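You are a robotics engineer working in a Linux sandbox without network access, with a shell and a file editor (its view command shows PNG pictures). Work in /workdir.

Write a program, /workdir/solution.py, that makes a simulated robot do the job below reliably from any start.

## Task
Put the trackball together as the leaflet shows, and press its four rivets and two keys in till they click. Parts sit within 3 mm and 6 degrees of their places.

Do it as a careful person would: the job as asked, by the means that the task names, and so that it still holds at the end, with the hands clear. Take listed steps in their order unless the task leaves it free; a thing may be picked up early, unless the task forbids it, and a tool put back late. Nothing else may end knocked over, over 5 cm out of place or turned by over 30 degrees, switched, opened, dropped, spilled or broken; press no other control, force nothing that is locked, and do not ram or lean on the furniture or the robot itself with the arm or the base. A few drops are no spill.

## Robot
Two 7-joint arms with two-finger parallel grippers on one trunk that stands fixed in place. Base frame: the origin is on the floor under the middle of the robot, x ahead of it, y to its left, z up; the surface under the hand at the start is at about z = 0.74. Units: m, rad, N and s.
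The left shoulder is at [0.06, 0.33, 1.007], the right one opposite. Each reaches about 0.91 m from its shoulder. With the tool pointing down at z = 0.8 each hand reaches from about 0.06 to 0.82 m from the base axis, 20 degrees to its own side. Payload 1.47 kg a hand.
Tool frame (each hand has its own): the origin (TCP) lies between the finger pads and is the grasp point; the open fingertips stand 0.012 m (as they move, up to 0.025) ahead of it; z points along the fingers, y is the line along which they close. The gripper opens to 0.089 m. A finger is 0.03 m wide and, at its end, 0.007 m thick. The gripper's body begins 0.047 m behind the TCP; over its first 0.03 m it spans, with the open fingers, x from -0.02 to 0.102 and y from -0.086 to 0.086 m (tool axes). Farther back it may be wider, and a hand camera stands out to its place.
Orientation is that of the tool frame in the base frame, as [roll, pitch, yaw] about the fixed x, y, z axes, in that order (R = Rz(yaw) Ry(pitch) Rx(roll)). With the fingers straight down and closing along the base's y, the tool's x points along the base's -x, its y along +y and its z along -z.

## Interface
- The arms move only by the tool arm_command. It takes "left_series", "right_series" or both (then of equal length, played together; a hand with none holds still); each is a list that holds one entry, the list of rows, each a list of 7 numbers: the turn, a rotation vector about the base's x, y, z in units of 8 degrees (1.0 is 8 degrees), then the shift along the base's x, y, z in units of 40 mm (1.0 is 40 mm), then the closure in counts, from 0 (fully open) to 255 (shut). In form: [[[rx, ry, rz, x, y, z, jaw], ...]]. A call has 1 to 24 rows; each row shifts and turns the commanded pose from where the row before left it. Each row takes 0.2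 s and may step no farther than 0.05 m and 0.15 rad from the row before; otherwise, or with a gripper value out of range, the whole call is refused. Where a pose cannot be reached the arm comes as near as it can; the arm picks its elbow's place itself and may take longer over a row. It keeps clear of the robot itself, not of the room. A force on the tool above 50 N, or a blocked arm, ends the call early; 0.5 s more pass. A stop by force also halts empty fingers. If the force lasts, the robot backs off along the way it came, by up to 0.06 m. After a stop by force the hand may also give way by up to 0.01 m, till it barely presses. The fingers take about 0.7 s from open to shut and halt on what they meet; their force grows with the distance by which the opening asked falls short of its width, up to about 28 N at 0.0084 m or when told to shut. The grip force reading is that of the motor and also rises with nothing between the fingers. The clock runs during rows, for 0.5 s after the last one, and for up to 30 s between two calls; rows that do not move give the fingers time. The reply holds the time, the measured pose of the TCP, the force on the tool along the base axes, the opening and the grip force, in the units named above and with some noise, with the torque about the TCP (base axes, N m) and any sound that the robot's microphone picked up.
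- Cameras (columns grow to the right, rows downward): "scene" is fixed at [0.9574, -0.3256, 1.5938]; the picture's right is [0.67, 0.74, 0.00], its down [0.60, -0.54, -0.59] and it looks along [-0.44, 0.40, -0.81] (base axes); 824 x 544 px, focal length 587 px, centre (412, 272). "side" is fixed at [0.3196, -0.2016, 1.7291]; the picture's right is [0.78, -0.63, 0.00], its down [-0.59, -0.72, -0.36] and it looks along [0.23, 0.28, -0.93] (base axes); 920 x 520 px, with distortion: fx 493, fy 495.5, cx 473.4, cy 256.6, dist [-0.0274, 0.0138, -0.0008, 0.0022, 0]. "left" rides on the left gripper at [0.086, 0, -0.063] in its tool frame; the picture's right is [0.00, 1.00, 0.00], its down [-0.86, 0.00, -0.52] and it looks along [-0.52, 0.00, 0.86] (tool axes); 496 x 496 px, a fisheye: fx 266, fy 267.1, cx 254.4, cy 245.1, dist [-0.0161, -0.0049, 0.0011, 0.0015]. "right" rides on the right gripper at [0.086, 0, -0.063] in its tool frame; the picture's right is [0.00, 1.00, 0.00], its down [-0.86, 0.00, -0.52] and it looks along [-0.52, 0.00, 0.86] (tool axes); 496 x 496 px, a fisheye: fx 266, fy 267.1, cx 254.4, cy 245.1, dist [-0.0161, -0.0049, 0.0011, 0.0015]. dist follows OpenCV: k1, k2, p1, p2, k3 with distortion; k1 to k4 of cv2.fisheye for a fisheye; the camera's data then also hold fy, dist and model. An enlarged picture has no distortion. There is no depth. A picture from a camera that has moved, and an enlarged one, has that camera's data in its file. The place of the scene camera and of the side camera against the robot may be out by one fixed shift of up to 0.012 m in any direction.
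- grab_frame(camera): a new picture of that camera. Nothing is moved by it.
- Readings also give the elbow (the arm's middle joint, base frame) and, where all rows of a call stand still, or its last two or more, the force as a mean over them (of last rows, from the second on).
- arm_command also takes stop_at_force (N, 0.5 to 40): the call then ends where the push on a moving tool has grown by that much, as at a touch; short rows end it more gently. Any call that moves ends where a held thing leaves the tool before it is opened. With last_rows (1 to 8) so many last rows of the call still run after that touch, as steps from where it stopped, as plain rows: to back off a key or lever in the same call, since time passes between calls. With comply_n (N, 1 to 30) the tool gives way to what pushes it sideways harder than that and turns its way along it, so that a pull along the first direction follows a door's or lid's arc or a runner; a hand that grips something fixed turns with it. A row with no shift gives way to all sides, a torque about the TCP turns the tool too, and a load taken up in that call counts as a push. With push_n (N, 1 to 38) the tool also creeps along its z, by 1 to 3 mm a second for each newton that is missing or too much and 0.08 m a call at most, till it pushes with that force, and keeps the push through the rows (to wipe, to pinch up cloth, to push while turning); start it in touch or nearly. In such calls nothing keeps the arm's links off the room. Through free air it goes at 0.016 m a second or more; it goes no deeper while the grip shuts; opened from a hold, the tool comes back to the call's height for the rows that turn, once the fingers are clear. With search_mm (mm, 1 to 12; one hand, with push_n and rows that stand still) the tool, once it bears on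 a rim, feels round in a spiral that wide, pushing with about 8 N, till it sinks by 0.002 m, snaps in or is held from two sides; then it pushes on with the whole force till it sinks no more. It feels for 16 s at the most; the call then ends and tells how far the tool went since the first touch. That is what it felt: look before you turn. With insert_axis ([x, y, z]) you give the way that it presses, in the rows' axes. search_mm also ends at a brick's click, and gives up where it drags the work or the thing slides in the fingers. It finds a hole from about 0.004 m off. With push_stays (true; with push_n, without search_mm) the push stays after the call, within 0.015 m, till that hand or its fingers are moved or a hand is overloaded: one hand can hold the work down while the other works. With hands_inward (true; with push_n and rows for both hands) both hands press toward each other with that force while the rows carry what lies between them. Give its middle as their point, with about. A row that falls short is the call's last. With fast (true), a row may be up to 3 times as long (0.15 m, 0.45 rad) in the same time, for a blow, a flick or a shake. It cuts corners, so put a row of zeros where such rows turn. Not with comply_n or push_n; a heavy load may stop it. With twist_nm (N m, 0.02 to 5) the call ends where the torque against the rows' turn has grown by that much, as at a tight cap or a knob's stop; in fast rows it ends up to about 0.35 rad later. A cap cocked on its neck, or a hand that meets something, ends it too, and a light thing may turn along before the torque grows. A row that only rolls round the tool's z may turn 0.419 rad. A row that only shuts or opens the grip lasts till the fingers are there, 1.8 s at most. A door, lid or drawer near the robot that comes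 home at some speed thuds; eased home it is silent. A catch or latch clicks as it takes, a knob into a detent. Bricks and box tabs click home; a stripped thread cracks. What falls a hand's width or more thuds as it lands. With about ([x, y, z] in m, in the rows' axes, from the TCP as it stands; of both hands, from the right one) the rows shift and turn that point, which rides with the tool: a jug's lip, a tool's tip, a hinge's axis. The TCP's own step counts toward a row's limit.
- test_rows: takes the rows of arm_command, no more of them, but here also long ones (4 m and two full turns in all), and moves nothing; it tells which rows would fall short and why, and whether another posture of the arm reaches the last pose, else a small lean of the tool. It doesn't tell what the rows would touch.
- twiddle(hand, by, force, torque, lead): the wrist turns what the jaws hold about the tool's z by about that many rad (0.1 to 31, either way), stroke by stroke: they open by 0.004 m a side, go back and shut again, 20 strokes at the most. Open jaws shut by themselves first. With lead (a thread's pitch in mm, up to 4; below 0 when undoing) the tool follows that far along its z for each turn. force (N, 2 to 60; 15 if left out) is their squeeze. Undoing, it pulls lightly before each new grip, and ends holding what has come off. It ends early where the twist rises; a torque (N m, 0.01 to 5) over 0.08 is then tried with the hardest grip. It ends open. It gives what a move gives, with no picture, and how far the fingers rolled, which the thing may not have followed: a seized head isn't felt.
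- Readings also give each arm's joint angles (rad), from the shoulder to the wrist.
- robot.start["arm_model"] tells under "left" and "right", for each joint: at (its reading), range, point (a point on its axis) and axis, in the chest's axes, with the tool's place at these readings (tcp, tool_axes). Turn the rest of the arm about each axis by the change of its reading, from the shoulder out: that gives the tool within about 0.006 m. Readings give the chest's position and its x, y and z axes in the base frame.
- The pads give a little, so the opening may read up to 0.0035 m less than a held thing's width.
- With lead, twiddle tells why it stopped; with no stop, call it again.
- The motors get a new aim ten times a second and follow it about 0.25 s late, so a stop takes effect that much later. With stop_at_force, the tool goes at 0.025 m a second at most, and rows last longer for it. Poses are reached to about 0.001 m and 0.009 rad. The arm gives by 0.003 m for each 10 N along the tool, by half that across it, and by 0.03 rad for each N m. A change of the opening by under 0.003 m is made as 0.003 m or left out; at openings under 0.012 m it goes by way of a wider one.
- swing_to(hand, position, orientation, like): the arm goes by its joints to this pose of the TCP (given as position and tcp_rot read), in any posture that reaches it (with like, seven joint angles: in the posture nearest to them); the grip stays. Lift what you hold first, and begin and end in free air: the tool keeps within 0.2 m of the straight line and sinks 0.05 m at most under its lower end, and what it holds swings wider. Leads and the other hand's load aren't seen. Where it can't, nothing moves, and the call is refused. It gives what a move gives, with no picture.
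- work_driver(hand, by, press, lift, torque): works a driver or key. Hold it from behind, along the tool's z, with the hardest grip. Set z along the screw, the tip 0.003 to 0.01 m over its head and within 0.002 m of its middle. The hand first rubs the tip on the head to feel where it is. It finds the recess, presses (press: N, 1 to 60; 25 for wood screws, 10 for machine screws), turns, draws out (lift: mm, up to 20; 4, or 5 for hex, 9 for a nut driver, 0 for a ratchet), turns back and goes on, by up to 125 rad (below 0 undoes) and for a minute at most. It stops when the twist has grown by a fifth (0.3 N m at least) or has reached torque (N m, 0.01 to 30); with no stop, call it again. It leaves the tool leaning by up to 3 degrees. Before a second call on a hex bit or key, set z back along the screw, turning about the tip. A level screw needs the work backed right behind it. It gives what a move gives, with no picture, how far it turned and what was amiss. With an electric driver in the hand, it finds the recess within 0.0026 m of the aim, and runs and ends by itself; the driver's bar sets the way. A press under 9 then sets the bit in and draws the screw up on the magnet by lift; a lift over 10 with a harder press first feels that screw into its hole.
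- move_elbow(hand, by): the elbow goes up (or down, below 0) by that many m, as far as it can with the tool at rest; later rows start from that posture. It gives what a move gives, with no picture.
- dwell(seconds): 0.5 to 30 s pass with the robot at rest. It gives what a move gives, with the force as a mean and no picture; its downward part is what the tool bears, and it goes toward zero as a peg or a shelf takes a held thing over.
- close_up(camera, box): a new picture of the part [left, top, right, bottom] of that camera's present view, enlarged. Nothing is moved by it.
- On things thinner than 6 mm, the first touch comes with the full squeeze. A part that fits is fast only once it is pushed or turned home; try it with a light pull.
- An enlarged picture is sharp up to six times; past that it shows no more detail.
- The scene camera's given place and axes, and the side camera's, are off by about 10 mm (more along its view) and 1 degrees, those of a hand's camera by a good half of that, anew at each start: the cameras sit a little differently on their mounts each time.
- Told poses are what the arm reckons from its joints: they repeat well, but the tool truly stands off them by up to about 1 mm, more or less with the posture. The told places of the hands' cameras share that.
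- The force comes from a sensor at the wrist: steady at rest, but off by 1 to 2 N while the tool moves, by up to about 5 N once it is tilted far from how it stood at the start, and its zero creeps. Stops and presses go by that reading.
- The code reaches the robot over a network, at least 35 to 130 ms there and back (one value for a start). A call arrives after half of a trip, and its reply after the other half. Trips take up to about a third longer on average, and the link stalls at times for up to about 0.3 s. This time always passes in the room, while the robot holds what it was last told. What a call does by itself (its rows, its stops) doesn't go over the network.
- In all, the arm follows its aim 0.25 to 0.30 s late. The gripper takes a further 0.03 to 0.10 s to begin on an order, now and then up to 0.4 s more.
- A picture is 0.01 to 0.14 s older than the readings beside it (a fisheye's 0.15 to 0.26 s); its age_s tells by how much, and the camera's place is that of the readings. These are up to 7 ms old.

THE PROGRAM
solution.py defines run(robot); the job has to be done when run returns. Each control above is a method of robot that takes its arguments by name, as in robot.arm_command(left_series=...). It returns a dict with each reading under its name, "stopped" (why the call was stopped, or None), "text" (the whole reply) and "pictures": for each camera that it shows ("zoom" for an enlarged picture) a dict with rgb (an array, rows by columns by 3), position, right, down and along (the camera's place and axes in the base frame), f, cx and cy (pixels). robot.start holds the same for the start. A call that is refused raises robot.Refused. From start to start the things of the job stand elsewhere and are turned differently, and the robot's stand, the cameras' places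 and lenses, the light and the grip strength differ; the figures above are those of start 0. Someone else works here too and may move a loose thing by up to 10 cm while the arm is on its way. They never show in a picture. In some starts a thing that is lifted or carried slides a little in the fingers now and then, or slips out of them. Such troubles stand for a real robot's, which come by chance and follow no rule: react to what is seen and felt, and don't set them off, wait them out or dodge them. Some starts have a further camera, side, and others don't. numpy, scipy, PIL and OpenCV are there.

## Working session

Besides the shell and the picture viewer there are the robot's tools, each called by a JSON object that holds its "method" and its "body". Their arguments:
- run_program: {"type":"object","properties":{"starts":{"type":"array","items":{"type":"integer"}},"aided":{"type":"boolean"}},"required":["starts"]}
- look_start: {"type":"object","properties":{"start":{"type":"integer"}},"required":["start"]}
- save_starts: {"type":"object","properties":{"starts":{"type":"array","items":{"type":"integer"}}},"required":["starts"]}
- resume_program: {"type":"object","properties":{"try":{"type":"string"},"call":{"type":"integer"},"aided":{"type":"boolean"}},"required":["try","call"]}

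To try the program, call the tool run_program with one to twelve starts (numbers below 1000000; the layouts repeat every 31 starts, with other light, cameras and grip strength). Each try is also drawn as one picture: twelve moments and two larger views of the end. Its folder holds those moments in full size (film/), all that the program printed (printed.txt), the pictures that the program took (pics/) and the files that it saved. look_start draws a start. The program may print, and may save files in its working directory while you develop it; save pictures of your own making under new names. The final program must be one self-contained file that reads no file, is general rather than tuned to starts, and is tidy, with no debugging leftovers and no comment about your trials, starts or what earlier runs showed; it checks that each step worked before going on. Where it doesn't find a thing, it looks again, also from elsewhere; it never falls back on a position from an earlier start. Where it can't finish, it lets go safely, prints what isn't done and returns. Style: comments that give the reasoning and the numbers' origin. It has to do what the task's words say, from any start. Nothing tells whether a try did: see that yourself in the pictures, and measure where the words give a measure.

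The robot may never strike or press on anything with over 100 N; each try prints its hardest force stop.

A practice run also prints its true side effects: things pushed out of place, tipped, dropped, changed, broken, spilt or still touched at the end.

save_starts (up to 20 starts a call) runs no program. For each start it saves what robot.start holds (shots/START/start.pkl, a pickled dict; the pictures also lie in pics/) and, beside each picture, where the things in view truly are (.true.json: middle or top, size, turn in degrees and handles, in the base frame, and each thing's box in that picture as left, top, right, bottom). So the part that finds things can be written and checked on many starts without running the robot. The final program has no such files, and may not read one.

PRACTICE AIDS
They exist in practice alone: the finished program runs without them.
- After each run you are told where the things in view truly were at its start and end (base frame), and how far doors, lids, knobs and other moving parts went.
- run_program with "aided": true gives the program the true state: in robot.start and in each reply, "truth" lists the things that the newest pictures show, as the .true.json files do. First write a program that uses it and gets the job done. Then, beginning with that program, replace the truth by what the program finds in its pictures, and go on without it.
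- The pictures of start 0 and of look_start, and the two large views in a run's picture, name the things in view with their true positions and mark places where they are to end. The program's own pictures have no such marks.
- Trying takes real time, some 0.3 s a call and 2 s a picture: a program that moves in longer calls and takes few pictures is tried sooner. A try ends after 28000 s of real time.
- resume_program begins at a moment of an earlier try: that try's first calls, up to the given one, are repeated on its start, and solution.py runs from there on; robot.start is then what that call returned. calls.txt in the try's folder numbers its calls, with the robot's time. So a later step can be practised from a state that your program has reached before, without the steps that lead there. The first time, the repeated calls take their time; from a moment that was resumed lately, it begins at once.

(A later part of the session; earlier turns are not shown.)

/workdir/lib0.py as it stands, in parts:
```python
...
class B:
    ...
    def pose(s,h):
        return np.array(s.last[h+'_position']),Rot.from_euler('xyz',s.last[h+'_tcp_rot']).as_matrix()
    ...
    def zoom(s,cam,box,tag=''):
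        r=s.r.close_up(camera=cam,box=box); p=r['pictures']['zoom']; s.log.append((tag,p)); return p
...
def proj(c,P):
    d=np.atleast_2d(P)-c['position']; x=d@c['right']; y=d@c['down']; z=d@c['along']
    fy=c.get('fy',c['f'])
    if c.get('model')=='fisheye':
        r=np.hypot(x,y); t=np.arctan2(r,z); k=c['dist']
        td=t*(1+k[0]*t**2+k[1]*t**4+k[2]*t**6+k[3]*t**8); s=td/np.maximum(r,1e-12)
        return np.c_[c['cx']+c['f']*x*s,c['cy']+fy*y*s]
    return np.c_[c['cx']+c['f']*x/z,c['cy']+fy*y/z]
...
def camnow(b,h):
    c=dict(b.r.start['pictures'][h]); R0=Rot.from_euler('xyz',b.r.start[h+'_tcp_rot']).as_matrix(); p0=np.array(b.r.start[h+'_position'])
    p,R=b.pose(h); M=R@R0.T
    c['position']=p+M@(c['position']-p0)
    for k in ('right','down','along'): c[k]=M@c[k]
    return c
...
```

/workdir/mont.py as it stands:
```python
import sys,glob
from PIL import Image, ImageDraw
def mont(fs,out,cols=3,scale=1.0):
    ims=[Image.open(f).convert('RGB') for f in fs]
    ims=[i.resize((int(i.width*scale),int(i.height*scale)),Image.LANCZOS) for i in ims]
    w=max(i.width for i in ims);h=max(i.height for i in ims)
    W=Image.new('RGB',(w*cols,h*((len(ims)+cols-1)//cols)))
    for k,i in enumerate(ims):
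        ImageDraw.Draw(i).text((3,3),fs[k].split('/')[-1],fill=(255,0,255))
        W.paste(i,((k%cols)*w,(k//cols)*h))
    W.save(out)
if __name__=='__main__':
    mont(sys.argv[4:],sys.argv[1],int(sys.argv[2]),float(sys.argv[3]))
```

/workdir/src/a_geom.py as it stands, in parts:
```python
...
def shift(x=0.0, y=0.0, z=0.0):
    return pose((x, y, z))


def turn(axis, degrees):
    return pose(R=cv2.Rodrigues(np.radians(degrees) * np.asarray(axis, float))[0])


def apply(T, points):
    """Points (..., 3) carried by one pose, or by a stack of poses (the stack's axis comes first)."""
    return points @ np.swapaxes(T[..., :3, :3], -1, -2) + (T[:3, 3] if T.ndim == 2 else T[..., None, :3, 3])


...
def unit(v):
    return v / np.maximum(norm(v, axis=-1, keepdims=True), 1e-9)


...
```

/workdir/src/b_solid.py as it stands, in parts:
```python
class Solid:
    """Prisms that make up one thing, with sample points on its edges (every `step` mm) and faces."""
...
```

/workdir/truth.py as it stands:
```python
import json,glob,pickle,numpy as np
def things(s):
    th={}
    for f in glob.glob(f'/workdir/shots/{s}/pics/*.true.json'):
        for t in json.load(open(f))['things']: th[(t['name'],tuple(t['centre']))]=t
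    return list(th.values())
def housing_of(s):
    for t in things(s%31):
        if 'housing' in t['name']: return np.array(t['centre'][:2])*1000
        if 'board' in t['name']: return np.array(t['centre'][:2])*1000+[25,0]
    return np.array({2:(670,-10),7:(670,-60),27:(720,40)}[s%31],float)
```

View /workdir/v/m0.png

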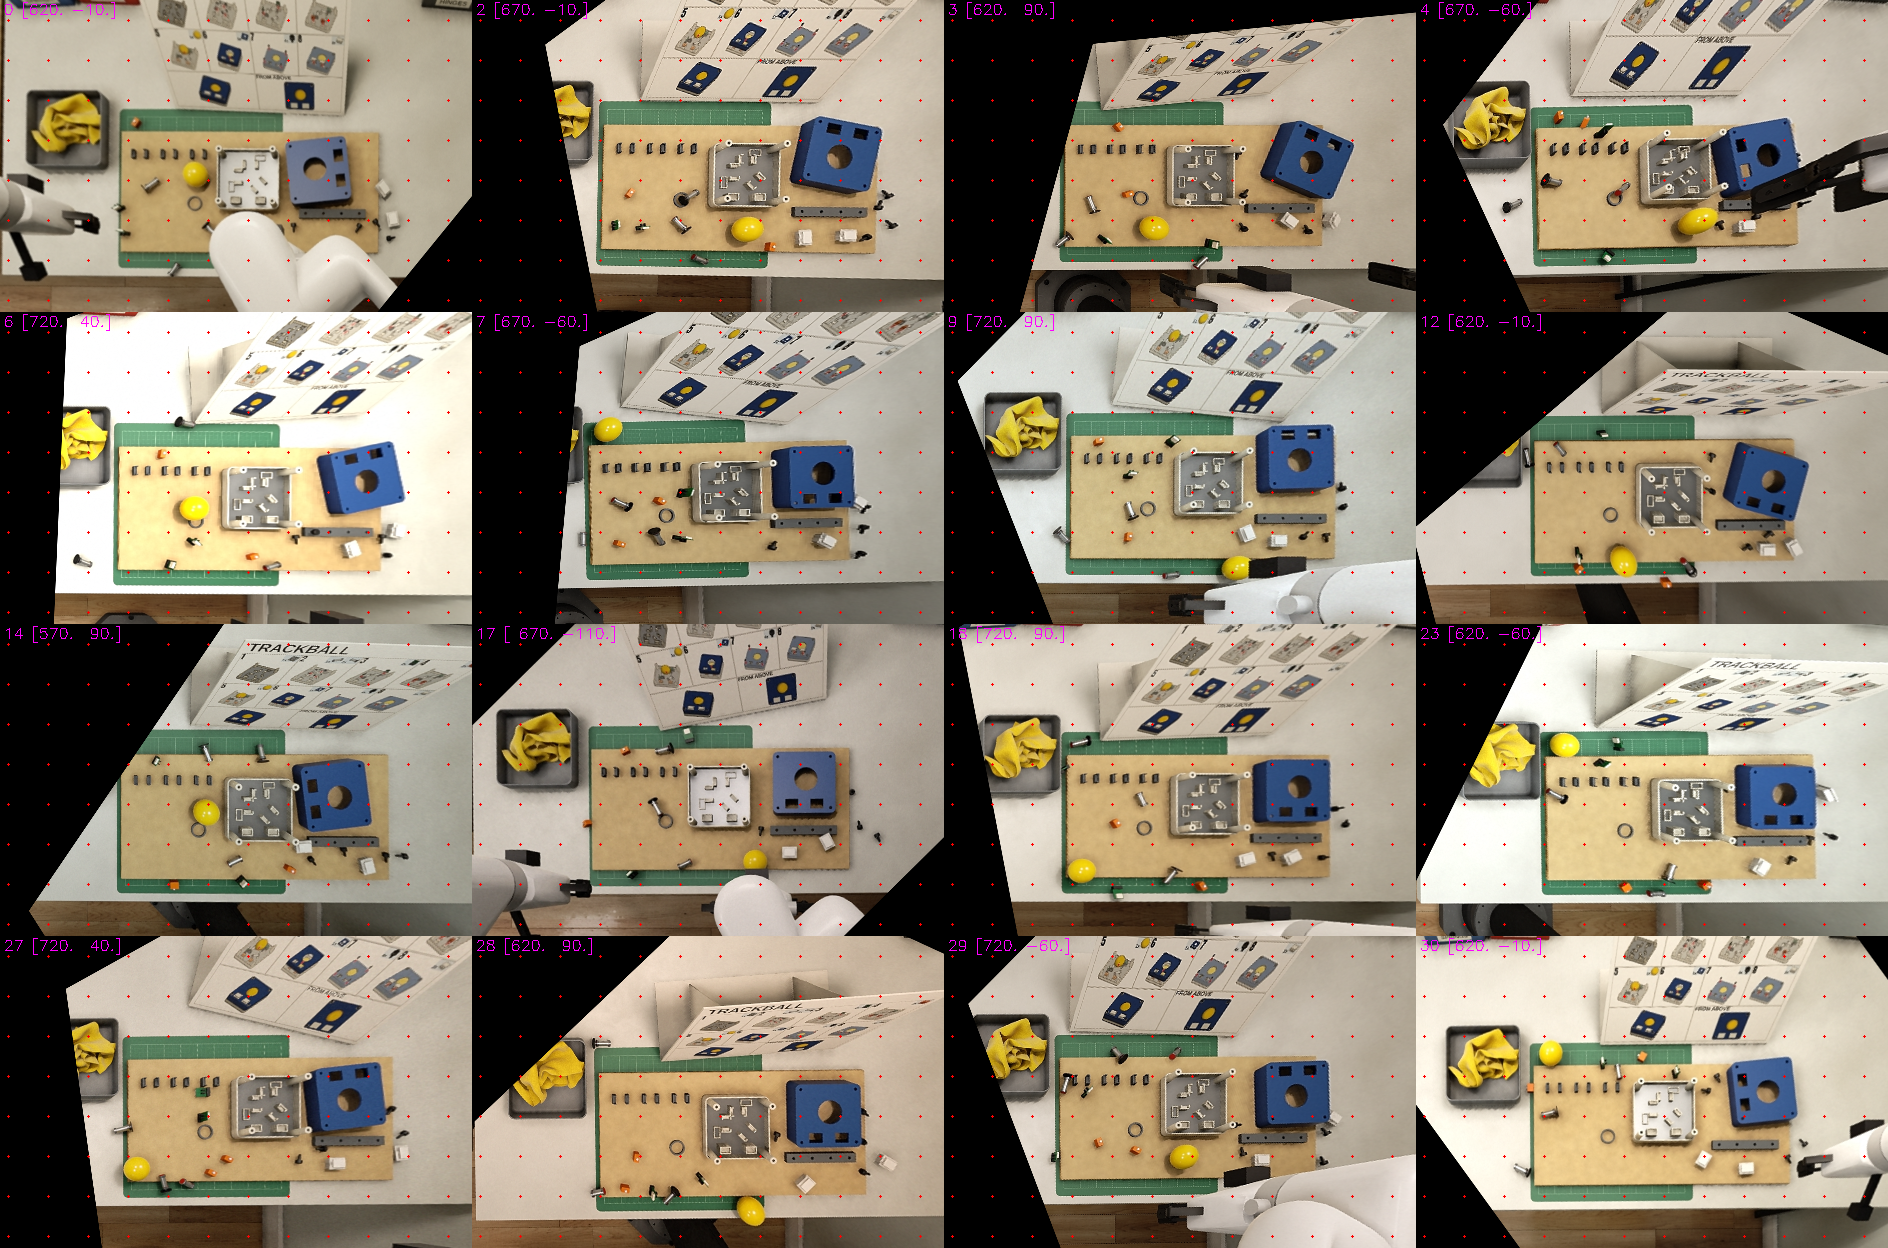

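```bash
cd /workdir
cat > src/c_kit.py <<'E'


# ----------------------------------------------------------------------------------------------
# The kit and the gripper. All sizes come from fitting these shapes to enlarged pictures from several
# sides. The kit's frame has its origin on the board under the middle of the housing, z up, with
# the switch sockets toward -x.
# ----------------------------------------------------------------------------------------------

COLOURS = [None, "black", "white", "steel", "orange", "green", "yellow", "blue", "grey"]
TABLE_Z = -10.0                                   # the board is 10 mm thick
ALONG_X = turn(Y, 90)                             # lays a rod along x
POSTS = [shift(61 * a, 63 * b) for a in (-1, 1) for b in (-1, 1)]
SWITCH_SOCKETS = [shift(-51, 30 * b) for b in (-1, 1)]
SENSOR_SOCKETS = [shift(55, -27) @ turn(Z, 90), shift(-15, 43) @ turn(Z, 180)]     # +y faces the wheel
ENCODER_CRADLES = [shift(37, -4) @ turn(Z, -90), shift(8, 25) @ turn(Z, 180)]      # +x faces the sensor
IDLER_CRADLE = shift(-12.5, -24.5) @ turn(Z, -45)
BALL_XY, BALL_R = shift(8, -4), 28.5
FLOOR_Z, WALL_Z, COVER_HEIGHT = 7.6, 24.0, 33.0
COVER_Z = WALL_Z + COVER_HEIGHT


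def cradle(at, base, colour):
    """Two seats for a roller's bearings, each a pedestal between two cheeks and an end wall."""
    prisms = []
    for a in (-1, 1):
        prisms += [box((17.5 * a, 20 * a), 10.7, (base, base + 12.5), colour, at=at),
                   box((11 * a, 17.5 * a), 8.5, (base, base + 8.4), colour, "t", at=at)]
        prisms += [box((11 * a, 17.5 * a), (8.5 * b, 10.7 * b), (base, base + 15.3), colour, at=at) for b in (-1, 1)]
    return prisms


def housing_shell():
    prisms = []
    for a in (-1, 1):
        prisms += [box((70 * a, 73 * a), 63, (0, WALL_Z), "white", "t"),
                   box(61, (72 * a, 75 * a), (0, WALL_Z), "white", "t")]
    for at in POSTS:
        prisms += [rod(7.5, (FLOOR_Z, 54.25), "white", "ts", at=at), rod(3.3, (40, 54.25), hole=True, at=at)]
    return prisms


def housing_inside():
    prisms = [box(70, 72, (0, FLOOR_Z), "grey", "")]
    for at in SWITCH_SOCKETS:
        prisms += [box(8.5, 12.5, (FLOOR_Z, 26), "white", at=at), box(6.5, 10.5, (19, 26), hole=True, at=at)]
    for at in SENSOR_SOCKETS:
        prisms += [box(13.5, 7.5, (FLOOR_Z, 13), "white", at=at), box(11.5, 5.5, (FLOOR_Z, 13), hole=True, at=at)]
    for at in ENCODER_CRADLES + [IDLER_CRADLE]:
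        prisms += cradle(at, FLOOR_Z, "white")
    return prisms


def roller():
    return [rod(6, 12, "steel", "s", at=ALONG_X), rod(8, (12, 17), "steel", at=ALONG_X),
            rod(8, (-17, -12), "steel", at=ALONG_X)]


HOUSING = Solid(housing_shell() + housing_inside(), 2.5)
IDLER = Solid(roller(), 1.5)
ENCODER = Solid(roller() + [rod(1.5, (17, 22), "steel", "s", at=ALONG_X), rod(13, (22, 24), "black", at=ALONG_X)], 1.5)
SENSOR = Solid([box(11, 5, (-16, -9), "black"), box(11, 0.8, (-9, 16), "green"),
                box(7.2, (-4.8, -0.8), (4.5, 14.5), "white")]
               + [box((2.4 * a, 4.9 * a), (0.8, 9), (-2, 6), "black") for a in (-1, 1)], 1.5)
SWITCH = Solid([box(10, 6, (-10, 6), "orange"), rod(2.6, (6, 10), "white")], 1.5)
KEY = Solid([box(14.5, 10.5, (-10, 3), "white"), box(18, 14, (3, 5), "white"),
             box(14, 10, (6.8, 10), "white", r=1.5)], 2.0)
RIVET = Solid([rod(7, (3.5, 11), "black"), rod(2.95, (-8.5, 3.5), "black", "s"),
               rod(1.5, (-11.5, -8.5), "black", "b")], 1.0)
COVER = Solid([box(73, 75, (0, COVER_HEIGHT), "blue", r=12), rod(27.5, (0, COVER_HEIGHT), hole=True, at=BALL_XY)]
              + [box(11.1, 15.1, (0, COVER_HEIGHT), hole=True, at=at) for at in SWITCH_SOCKETS]
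              + [rod(3.2, (0, COVER_HEIGHT), hole=True, at=at) for at in POSTS], 3.0)

PAD_HALF, PAD_LENGTH, PAD_CORNER = 15.5, 38.0, 4.0


def tip_of(gap):
    """How far the fingertips stand ahead of the TCP: they swing on 55 mm links, from 12 mm when
    open to 25 mm at an opening of 17.9 mm."""
    return np.sqrt(55.0 ** 2 - (gap / 2 - 8.93) ** 2) - 30.04


def fingers(gap):
    """The last 9 mm of a finger are the pad alone, 7 mm thick; behind that it is 13 mm."""
    tip, prisms = tip_of(gap), []
    for b in (-1, 1):
        upright = shift(0, b * (gap / 2 + 3.5), tip - PAD_LENGTH / 2) @ turn(X, -90)
        prisms += [box(PAD_HALF, PAD_LENGTH / 2, 3.5, "black", r=PAD_CORNER, at=upright),
                   box(10, (b * (gap / 2 + 7), b * (gap / 2 + 13)), (tip - PAD_LENGTH, tip - 9), "black", "")]
    return prisms
E
cat > src/d_arm.py <<'E'


# ----------------------------------------------------------------------------------------------
# An arm's kinematics, from the model that the robot tells.
# ----------------------------------------------------------------------------------------------

class Arm:
    MIDDLE = np.array([0, 0.3, 0, 1.6, 0, 1.2, 0])        # elbow up, tool down in front of the shoulder

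    def __init__(self, start, side):
        model = start["arm_model"][side]
        chest = pose(1000 * np.array(start["chest position"]), np.array(start["chest axes"]).T)
        self.at, self.limits = np.array(model["at"]), np.array(model["range"])
        self.points = apply(chest, 1000 * np.array(model["point"]))
        self.axes = unit(np.array(model["axis"]) @ chest[:3, :3].T)
        self.tool = chest @ pose(1000 * np.array(model["tcp"]), np.array(model["tool_axes"]).T)
        self.crosses = [np.cross(np.eye(3), a) for a in self.axes]
        self.shoulder = self.points[1]
        self.span = norm(self.points[3] - self.shoulder) + norm(self.points[4] - self.points[3])
        wrist = apply(inv(self.tool), self.points[4])
        self.wrist_back, self.wrist_aside = -wrist[2], norm(wrist[:2])

    def forward(self, q):
        """For rows of joint angles: the tool's poses, and the joints' places and axes."""
        R, t, points, axes = np.tile(np.eye(3), (len(q), 1, 1)), np.zeros((len(q), 3)), [], []
        for j, K in enumerate(self.crosses):
            points.append(R @ self.points[j] + t)
            axes.append(R @ self.axes[j])
            a = (q[:, j] - self.at[j])[:, None, None]
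            R = R @ (np.eye(3) + np.sin(a) * K + (1 - np.cos(a)) * (K @ K))
            t = points[-1] - R @ self.points[j]
        T = np.tile(np.eye(4), (len(q), 1, 1))
        T[:, :3, :3], T[:, :3, 3] = R, t
        return T @ self.tool, np.stack(points, 1), np.stack(axes, 1)

    def solve(self, T, q, rounds=50):
        """Damped least squares from each row of q. The spare freedom keeps the arm's two roll joints
        small, so the elbow stays up. Returns the angles and whether they reach T."""
        for k in range(rounds):
            now, points, axes = self.forward(q)
            error = np.c_[(T[..., :3, 3] - now[:, :3, 3]) / 300,
                          Rotation.from_matrix(T[..., :3, :3] @ now[:, :3, :3].transpose(0, 2, 1)).as_rotvec()]
            J = np.concatenate([np.cross(axes, now[:, None, :3, 3] - points) / 300, axes], 2)
            pull = -q * [0, 0, 0.2, 0, 0.1, 0, 0] * (k < rounds - 20)
            wish = error - np.einsum("nji,nj->ni", J, pull)
            step = pull + (J @ np.linalg.solve(J.transpose(0, 2, 1) @ J + 1e-3 * np.eye(6), wish[..., None]))[..., 0]
            q = q + step * np.minimum(1, 0.3 / np.maximum(np.abs(step).max(1, keepdims=True), 1e-9))
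            q = np.clip(q, self.limits[:, 0] + 0.06, self.limits[:, 1] - 0.06)
        return q, norm(error, axis=1) < 2e-3

    def postures(self, T, now):
        """The sound postures that reach T, the nearest to the present one first."""
        seeds = np.tile(self.MIDDLE, (6, 1))
        seeds[:, 6] = np.linspace(-2.6, 2.6, 6)
        q, reached = self.solve(T, np.vstack([now, seeds]))
        q = q[reached & (np.abs(q[:, 2]) < 1.6) & (np.abs(q[:, 4]) < 2.2)]
        return q[np.argsort(np.abs(q - now).max(1) + 3 * np.abs(q[:, 2]) + np.abs(q[:, 4]))]

    def spare_reach(self, T):
        """How much farther (mm) the arm could stretch at these tool poses. The wrist's middle lies
        beside the tool's axis, and the last joint can turn it toward the shoulder."""
        back = T[..., :3, 3] - self.wrist_back * T[..., :3, 2] - self.shoulder
        along = (back * T[..., :3, 2]).sum(-1)
        aside = np.sqrt(np.maximum((back * back).sum(-1) - along ** 2, 0))
        return self.span - np.hypot(along, aside - self.wrist_aside)
E
cat > build.py <<'E'
import glob,sys
def source(skip=()): return ''.join(open(f).read() for f in sorted(glob.glob('/workdir/src/*.py')) if not any(k in f for k in skip))
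if __name__=='__main__': open('/workdir/solution.py','w').write(source())
E
cat > rec.py <<'E'
# development: record calibration and survey pictures (aimed by the truth)
import sys,pickle,time; sys.path.insert(0,'/workdir')
import build; exec(build.source())
import lib0
DOWN=np.diag([-1.,1,-1,1])
def run(robot):
    b=lib0.B(robot); TR=robot.start['truth']; H=None
    for t in TR:
        if 'housing' in t['name']: H=np.array(t['centre'][:2])*1000
        if 'board' in t['name']: H=np.array(t['centre'][:2])*1000+[25,0]
    if H is None:
        import truth
        for s in (2,7,27):
            if any(np.allclose(t['centre'],u['centre'],atol=.002) for t in truth.things(s) for u in TR if 'ball' in t['name'] and 'ball' in u['name']): H=truth.housing_of(s)
    H=np.r_[H,750]; arms={h:Arm(robot.start,h) for h in ('left','right')}
    def go(h,T):
        q=arms[h].postures(T,np.array(b.last[h+'_joint angles']))
        if not len(q): return False
        try: b.last=robot.swing_to(hand=h,position=list(T[:3,3]/1000),orientation=list(Rotation.from_matrix(T[:3,:3]).as_euler('xyz')),like=list(q[0]))
        except robot.Refused as e: print('refused',h,e); return False
        return True
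    def station(h,target,yaw,lean,off,dist):
        a=arms[h]; az=np.degrees(np.arctan2(*(target-a.shoulder)[1::-1]))
        for extra in range(0,45,5):
            out=turn(Z,az); R=out@turn(Y,-extra)@turn(Z,yaw)@turn(Y,-lean)@DOWN
            d=R[:3,:3]@[-np.sin(np.radians(off)),0,np.cos(np.radians(off))]
            T=pose(target-d*dist-R[:3,:3]@[86,0,-63],R[:3,:3])
            if a.spare_reach(T)>12 and go(h,T): b.last=robot.dwell(seconds=.8); return True
        print('no station',h,yaw); return False
    def snap(h,p,r,tag): lib0.snap(b,h,p/1000,r/1000,tag); b.log[-1][1]['q']=b.last[h+'_joint angles']
    park=lambda h:pose([300,430*(1 if h=='left' else -1),1050])@turn(Z,60 if h=='left' else -60)@DOWN
    go('right',park('right'))
    for h,s in (('left',1),('right',-1)):
        for k,(yaw,lean,off,dist) in enumerate(((25,12,20,300),(90,0,15,270),(180,-18,18,270))):
            if station(h,H+[0,0,20],s*yaw,lean,off,dist): snap(h,H+[0,0,20],135 if k==0 else 110,'housing')
            if k==0:
                c=lib0.camnow(b,h); b.zoom(h,[100,180,400,480],'fingers'); b.log[-1][1].update(tool=b.pose(h),hand=h,gap=b.last[h+'_finger_gap'])
        for k,(yaw,lean,off,dist,cen) in enumerate(((180,-25,10,340,(20,s*290)),(75,12,10,340,(-40,s*170)))):
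            if station(h,H+[*cen,0],s*yaw,lean,off,dist):
                for x in (-125,100):
                    for y in (105,325): snap(h,H+[x,s*y,0],135,f'survey{k}')
        go(h,park(h))
    c=robot.start['pictures']['scene']; u=lib0.proj(c,(H+[0,0,20])/1000)[0]
    b.zoom('scene',[int(u[0]-90),int(u[1]-60),int(u[0]+90),int(u[1]+60)],'scene')
    seen={t['name']+str(t['centre']):t for t in TR}
    pickle.dump((b.log,list(seen.values()),H),open('log.pkl','wb'))
    print('done',b.last['time_s'])
E
cp rec.py solution.py
```

```text
(no output)
```

{"method": "run_program", "body": {"starts": [6,29], "aided": true}}

```text
start 6: the program ran to its end; ended at 49 s after 48 calls; force stops 0; side effects: none; picture: runs/009_start6/film.png
truly, at the start (base frame, m): encoder roller middle [0.901, 0.2, 0.751], turned 80.0 degrees; encoder roller middle [0.564, 0.447, 0.751], turned 69.0 degrees; idler roller middle [0.556, -0.005, 0.758], turned -73.0 degrees; optical sensor middle [0.616, 0.186, 0.766], turned 52.0 degrees; optical sensor middle [0.559, 0.241, 0.766], turned -20.0 degrees; click switch middle [0.825, 0.262, 0.76], turned -9.0 degrees; click switch middle [0.58, 0.042, 0.76], turned 109.0 degrees; yellow ball middle [0.694, 0.197, 0.779], turned 164.0 degrees; trackball cover middle [0.768, -0.206, 0.766], turned 103.0 degrees; push rivet middle [0.64, -0.099, 0.761], turned -90.0 degrees; push rivet middle [0.623, -0.271, 0.757], turned -100.0 degrees; push rivet middle [0.621, -0.064, 0.757], turned -83.0 degrees; push rivet middle [0.583, -0.304, 0.746], turned -95.0 degrees; click key middle [0.599, -0.193, 0.76], turned -158.0 degrees; click key middle [0.643, -0.314, 0.75], turned -15.0 degrees; trackball kit board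 middle [0.695, 0.04, 0.752], turned -90.0 degrees
truly, at the end (base frame, m): encoder roller middle [0.901, 0.2, 0.751], turned 80.0 degrees; encoder roller middle [0.564, 0.447, 0.751], turned 69.0 degrees; idler roller middle [0.556, -0.005, 0.758], turned -73.0 degrees; optical sensor middle [0.616, 0.186, 0.766], turned 52.0 degrees; optical sensor middle [0.559, 0.241, 0.766], turned -20.0 degrees; click switch middle [0.825, 0.262, 0.76], turned -9.0 degrees; click switch middle [0.58, 0.042, 0.76], turned 109.0 degrees; yellow ball middle [0.694, 0.197, 0.779], turned 164.0 degrees; trackball cover middle [0.768, -0.206, 0.766], turned 103.0 degrees; push rivet middle [0.64, -0.099, 0.761], turned -90.0 degrees; push rivet middle [0.623, -0.271, 0.757], turned -100.0 degrees; push rivet middle [0.621, -0.064, 0.757], turned -83.0 degrees; push rivet middle [0.583, -0.304, 0.746], turned -95.0 degrees; click key middle [0.599, -0.193, 0.76], turned -158.0 degrees; click key middle [0.643, -0.314, 0.75], turned -15.0 degrees
done 48.5

start 29: the program ran to its end; ended at 45 s after 48 calls; force stops 0; side effects: none; picture: runs/009_start29/film.png
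truly, at the start (base frame, m): encoder roller middle [0.849, 0.119, 0.755], turned -151.0 degrees; encoder roller middle [0.775, 0.25, 0.76], turned -16.0 degrees; idler roller middle [0.851, -0.024, 0.753], turned -46.0 degrees; optical sensor middle [0.601, 0.278, 0.756], turned 176.0 degrees; optical sensor middle [0.755, 0.201, 0.766], turned 136.0 degrees; click switch middle [0.633, 0.169, 0.76], turned 20.0 degrees; click switch middle [0.613, 0.078, 0.76], turned 61.0 degrees; yellow ball middle [0.591, -0.027, 0.779], turned 51.0 degrees; trackball cover middle [0.741, -0.299, 0.766], turned 92.0 degrees; push rivet middle [0.586, -0.401, 0.746], turned 9.0 degrees; push rivet middle [0.608, -0.188, 0.757], turned 105.0 degrees; push rivet middle [0.673, -0.174, 0.757], turned 5.0 degrees; push rivet middle [0.659, -0.406, 0.745], turned 116.0 degrees; click key middle [0.585, -0.23, 0.76], turned -90.0 degrees; click key middle [0.689, -0.418, 0.75], turned 55.0 degrees; trackball kit board middle [0.695, -0.06, 0.752], turned -90.0 degrees
truly, at the end (base frame, m): encoder roller middle [0.849, 0.119, 0.755], turned -151.0 degrees; encoder roller middle [0.775, 0.25, 0.76], turned -16.0 degrees; idler roller middle [0.851, -0.024, 0.753], turned -46.0 degrees; optical sensor middle [0.601, 0.278, 0.756], turned 176.0 degrees; optical sensor middle [0.755, 0.201, 0.766], turned 136.0 degrees; click switch middle [0.633, 0.169, 0.76], turned 20.0 degrees; click switch middle [0.613, 0.078, 0.76], turned 61.0 degrees; yellow ball middle [0.591, -0.027, 0.779], turned 51.0 degrees; trackball cover middle [0.741, -0.299, 0.766], turned 92.0 degrees; push rivet middle [0.586, -0.401, 0.746], turned 9.0 degrees; push rivet middle [0.608, -0.188, 0.757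], turned 105.0 degrees; push rivet middle [0.673, -0.174, 0.757], turned 5.0 degrees; push rivet middle [0.659, -0.406, 0.745], turned 116.0 degrees; click key middle [0.585, -0.23, 0.76], turned -90.0 degrees; click key middle [0.689, -0.418, 0.75], turned 55.0 degrees
done 45.4
```

```bash
cd /workdir; ls runs; python3 mont.py v/m0.png 6 0.6 runs/*_start6/pics/*zoom.png
```

```text
003_start5
004_start5
005_start5
006_start14
007_start14
008_start14
009_start29
009_start6
```

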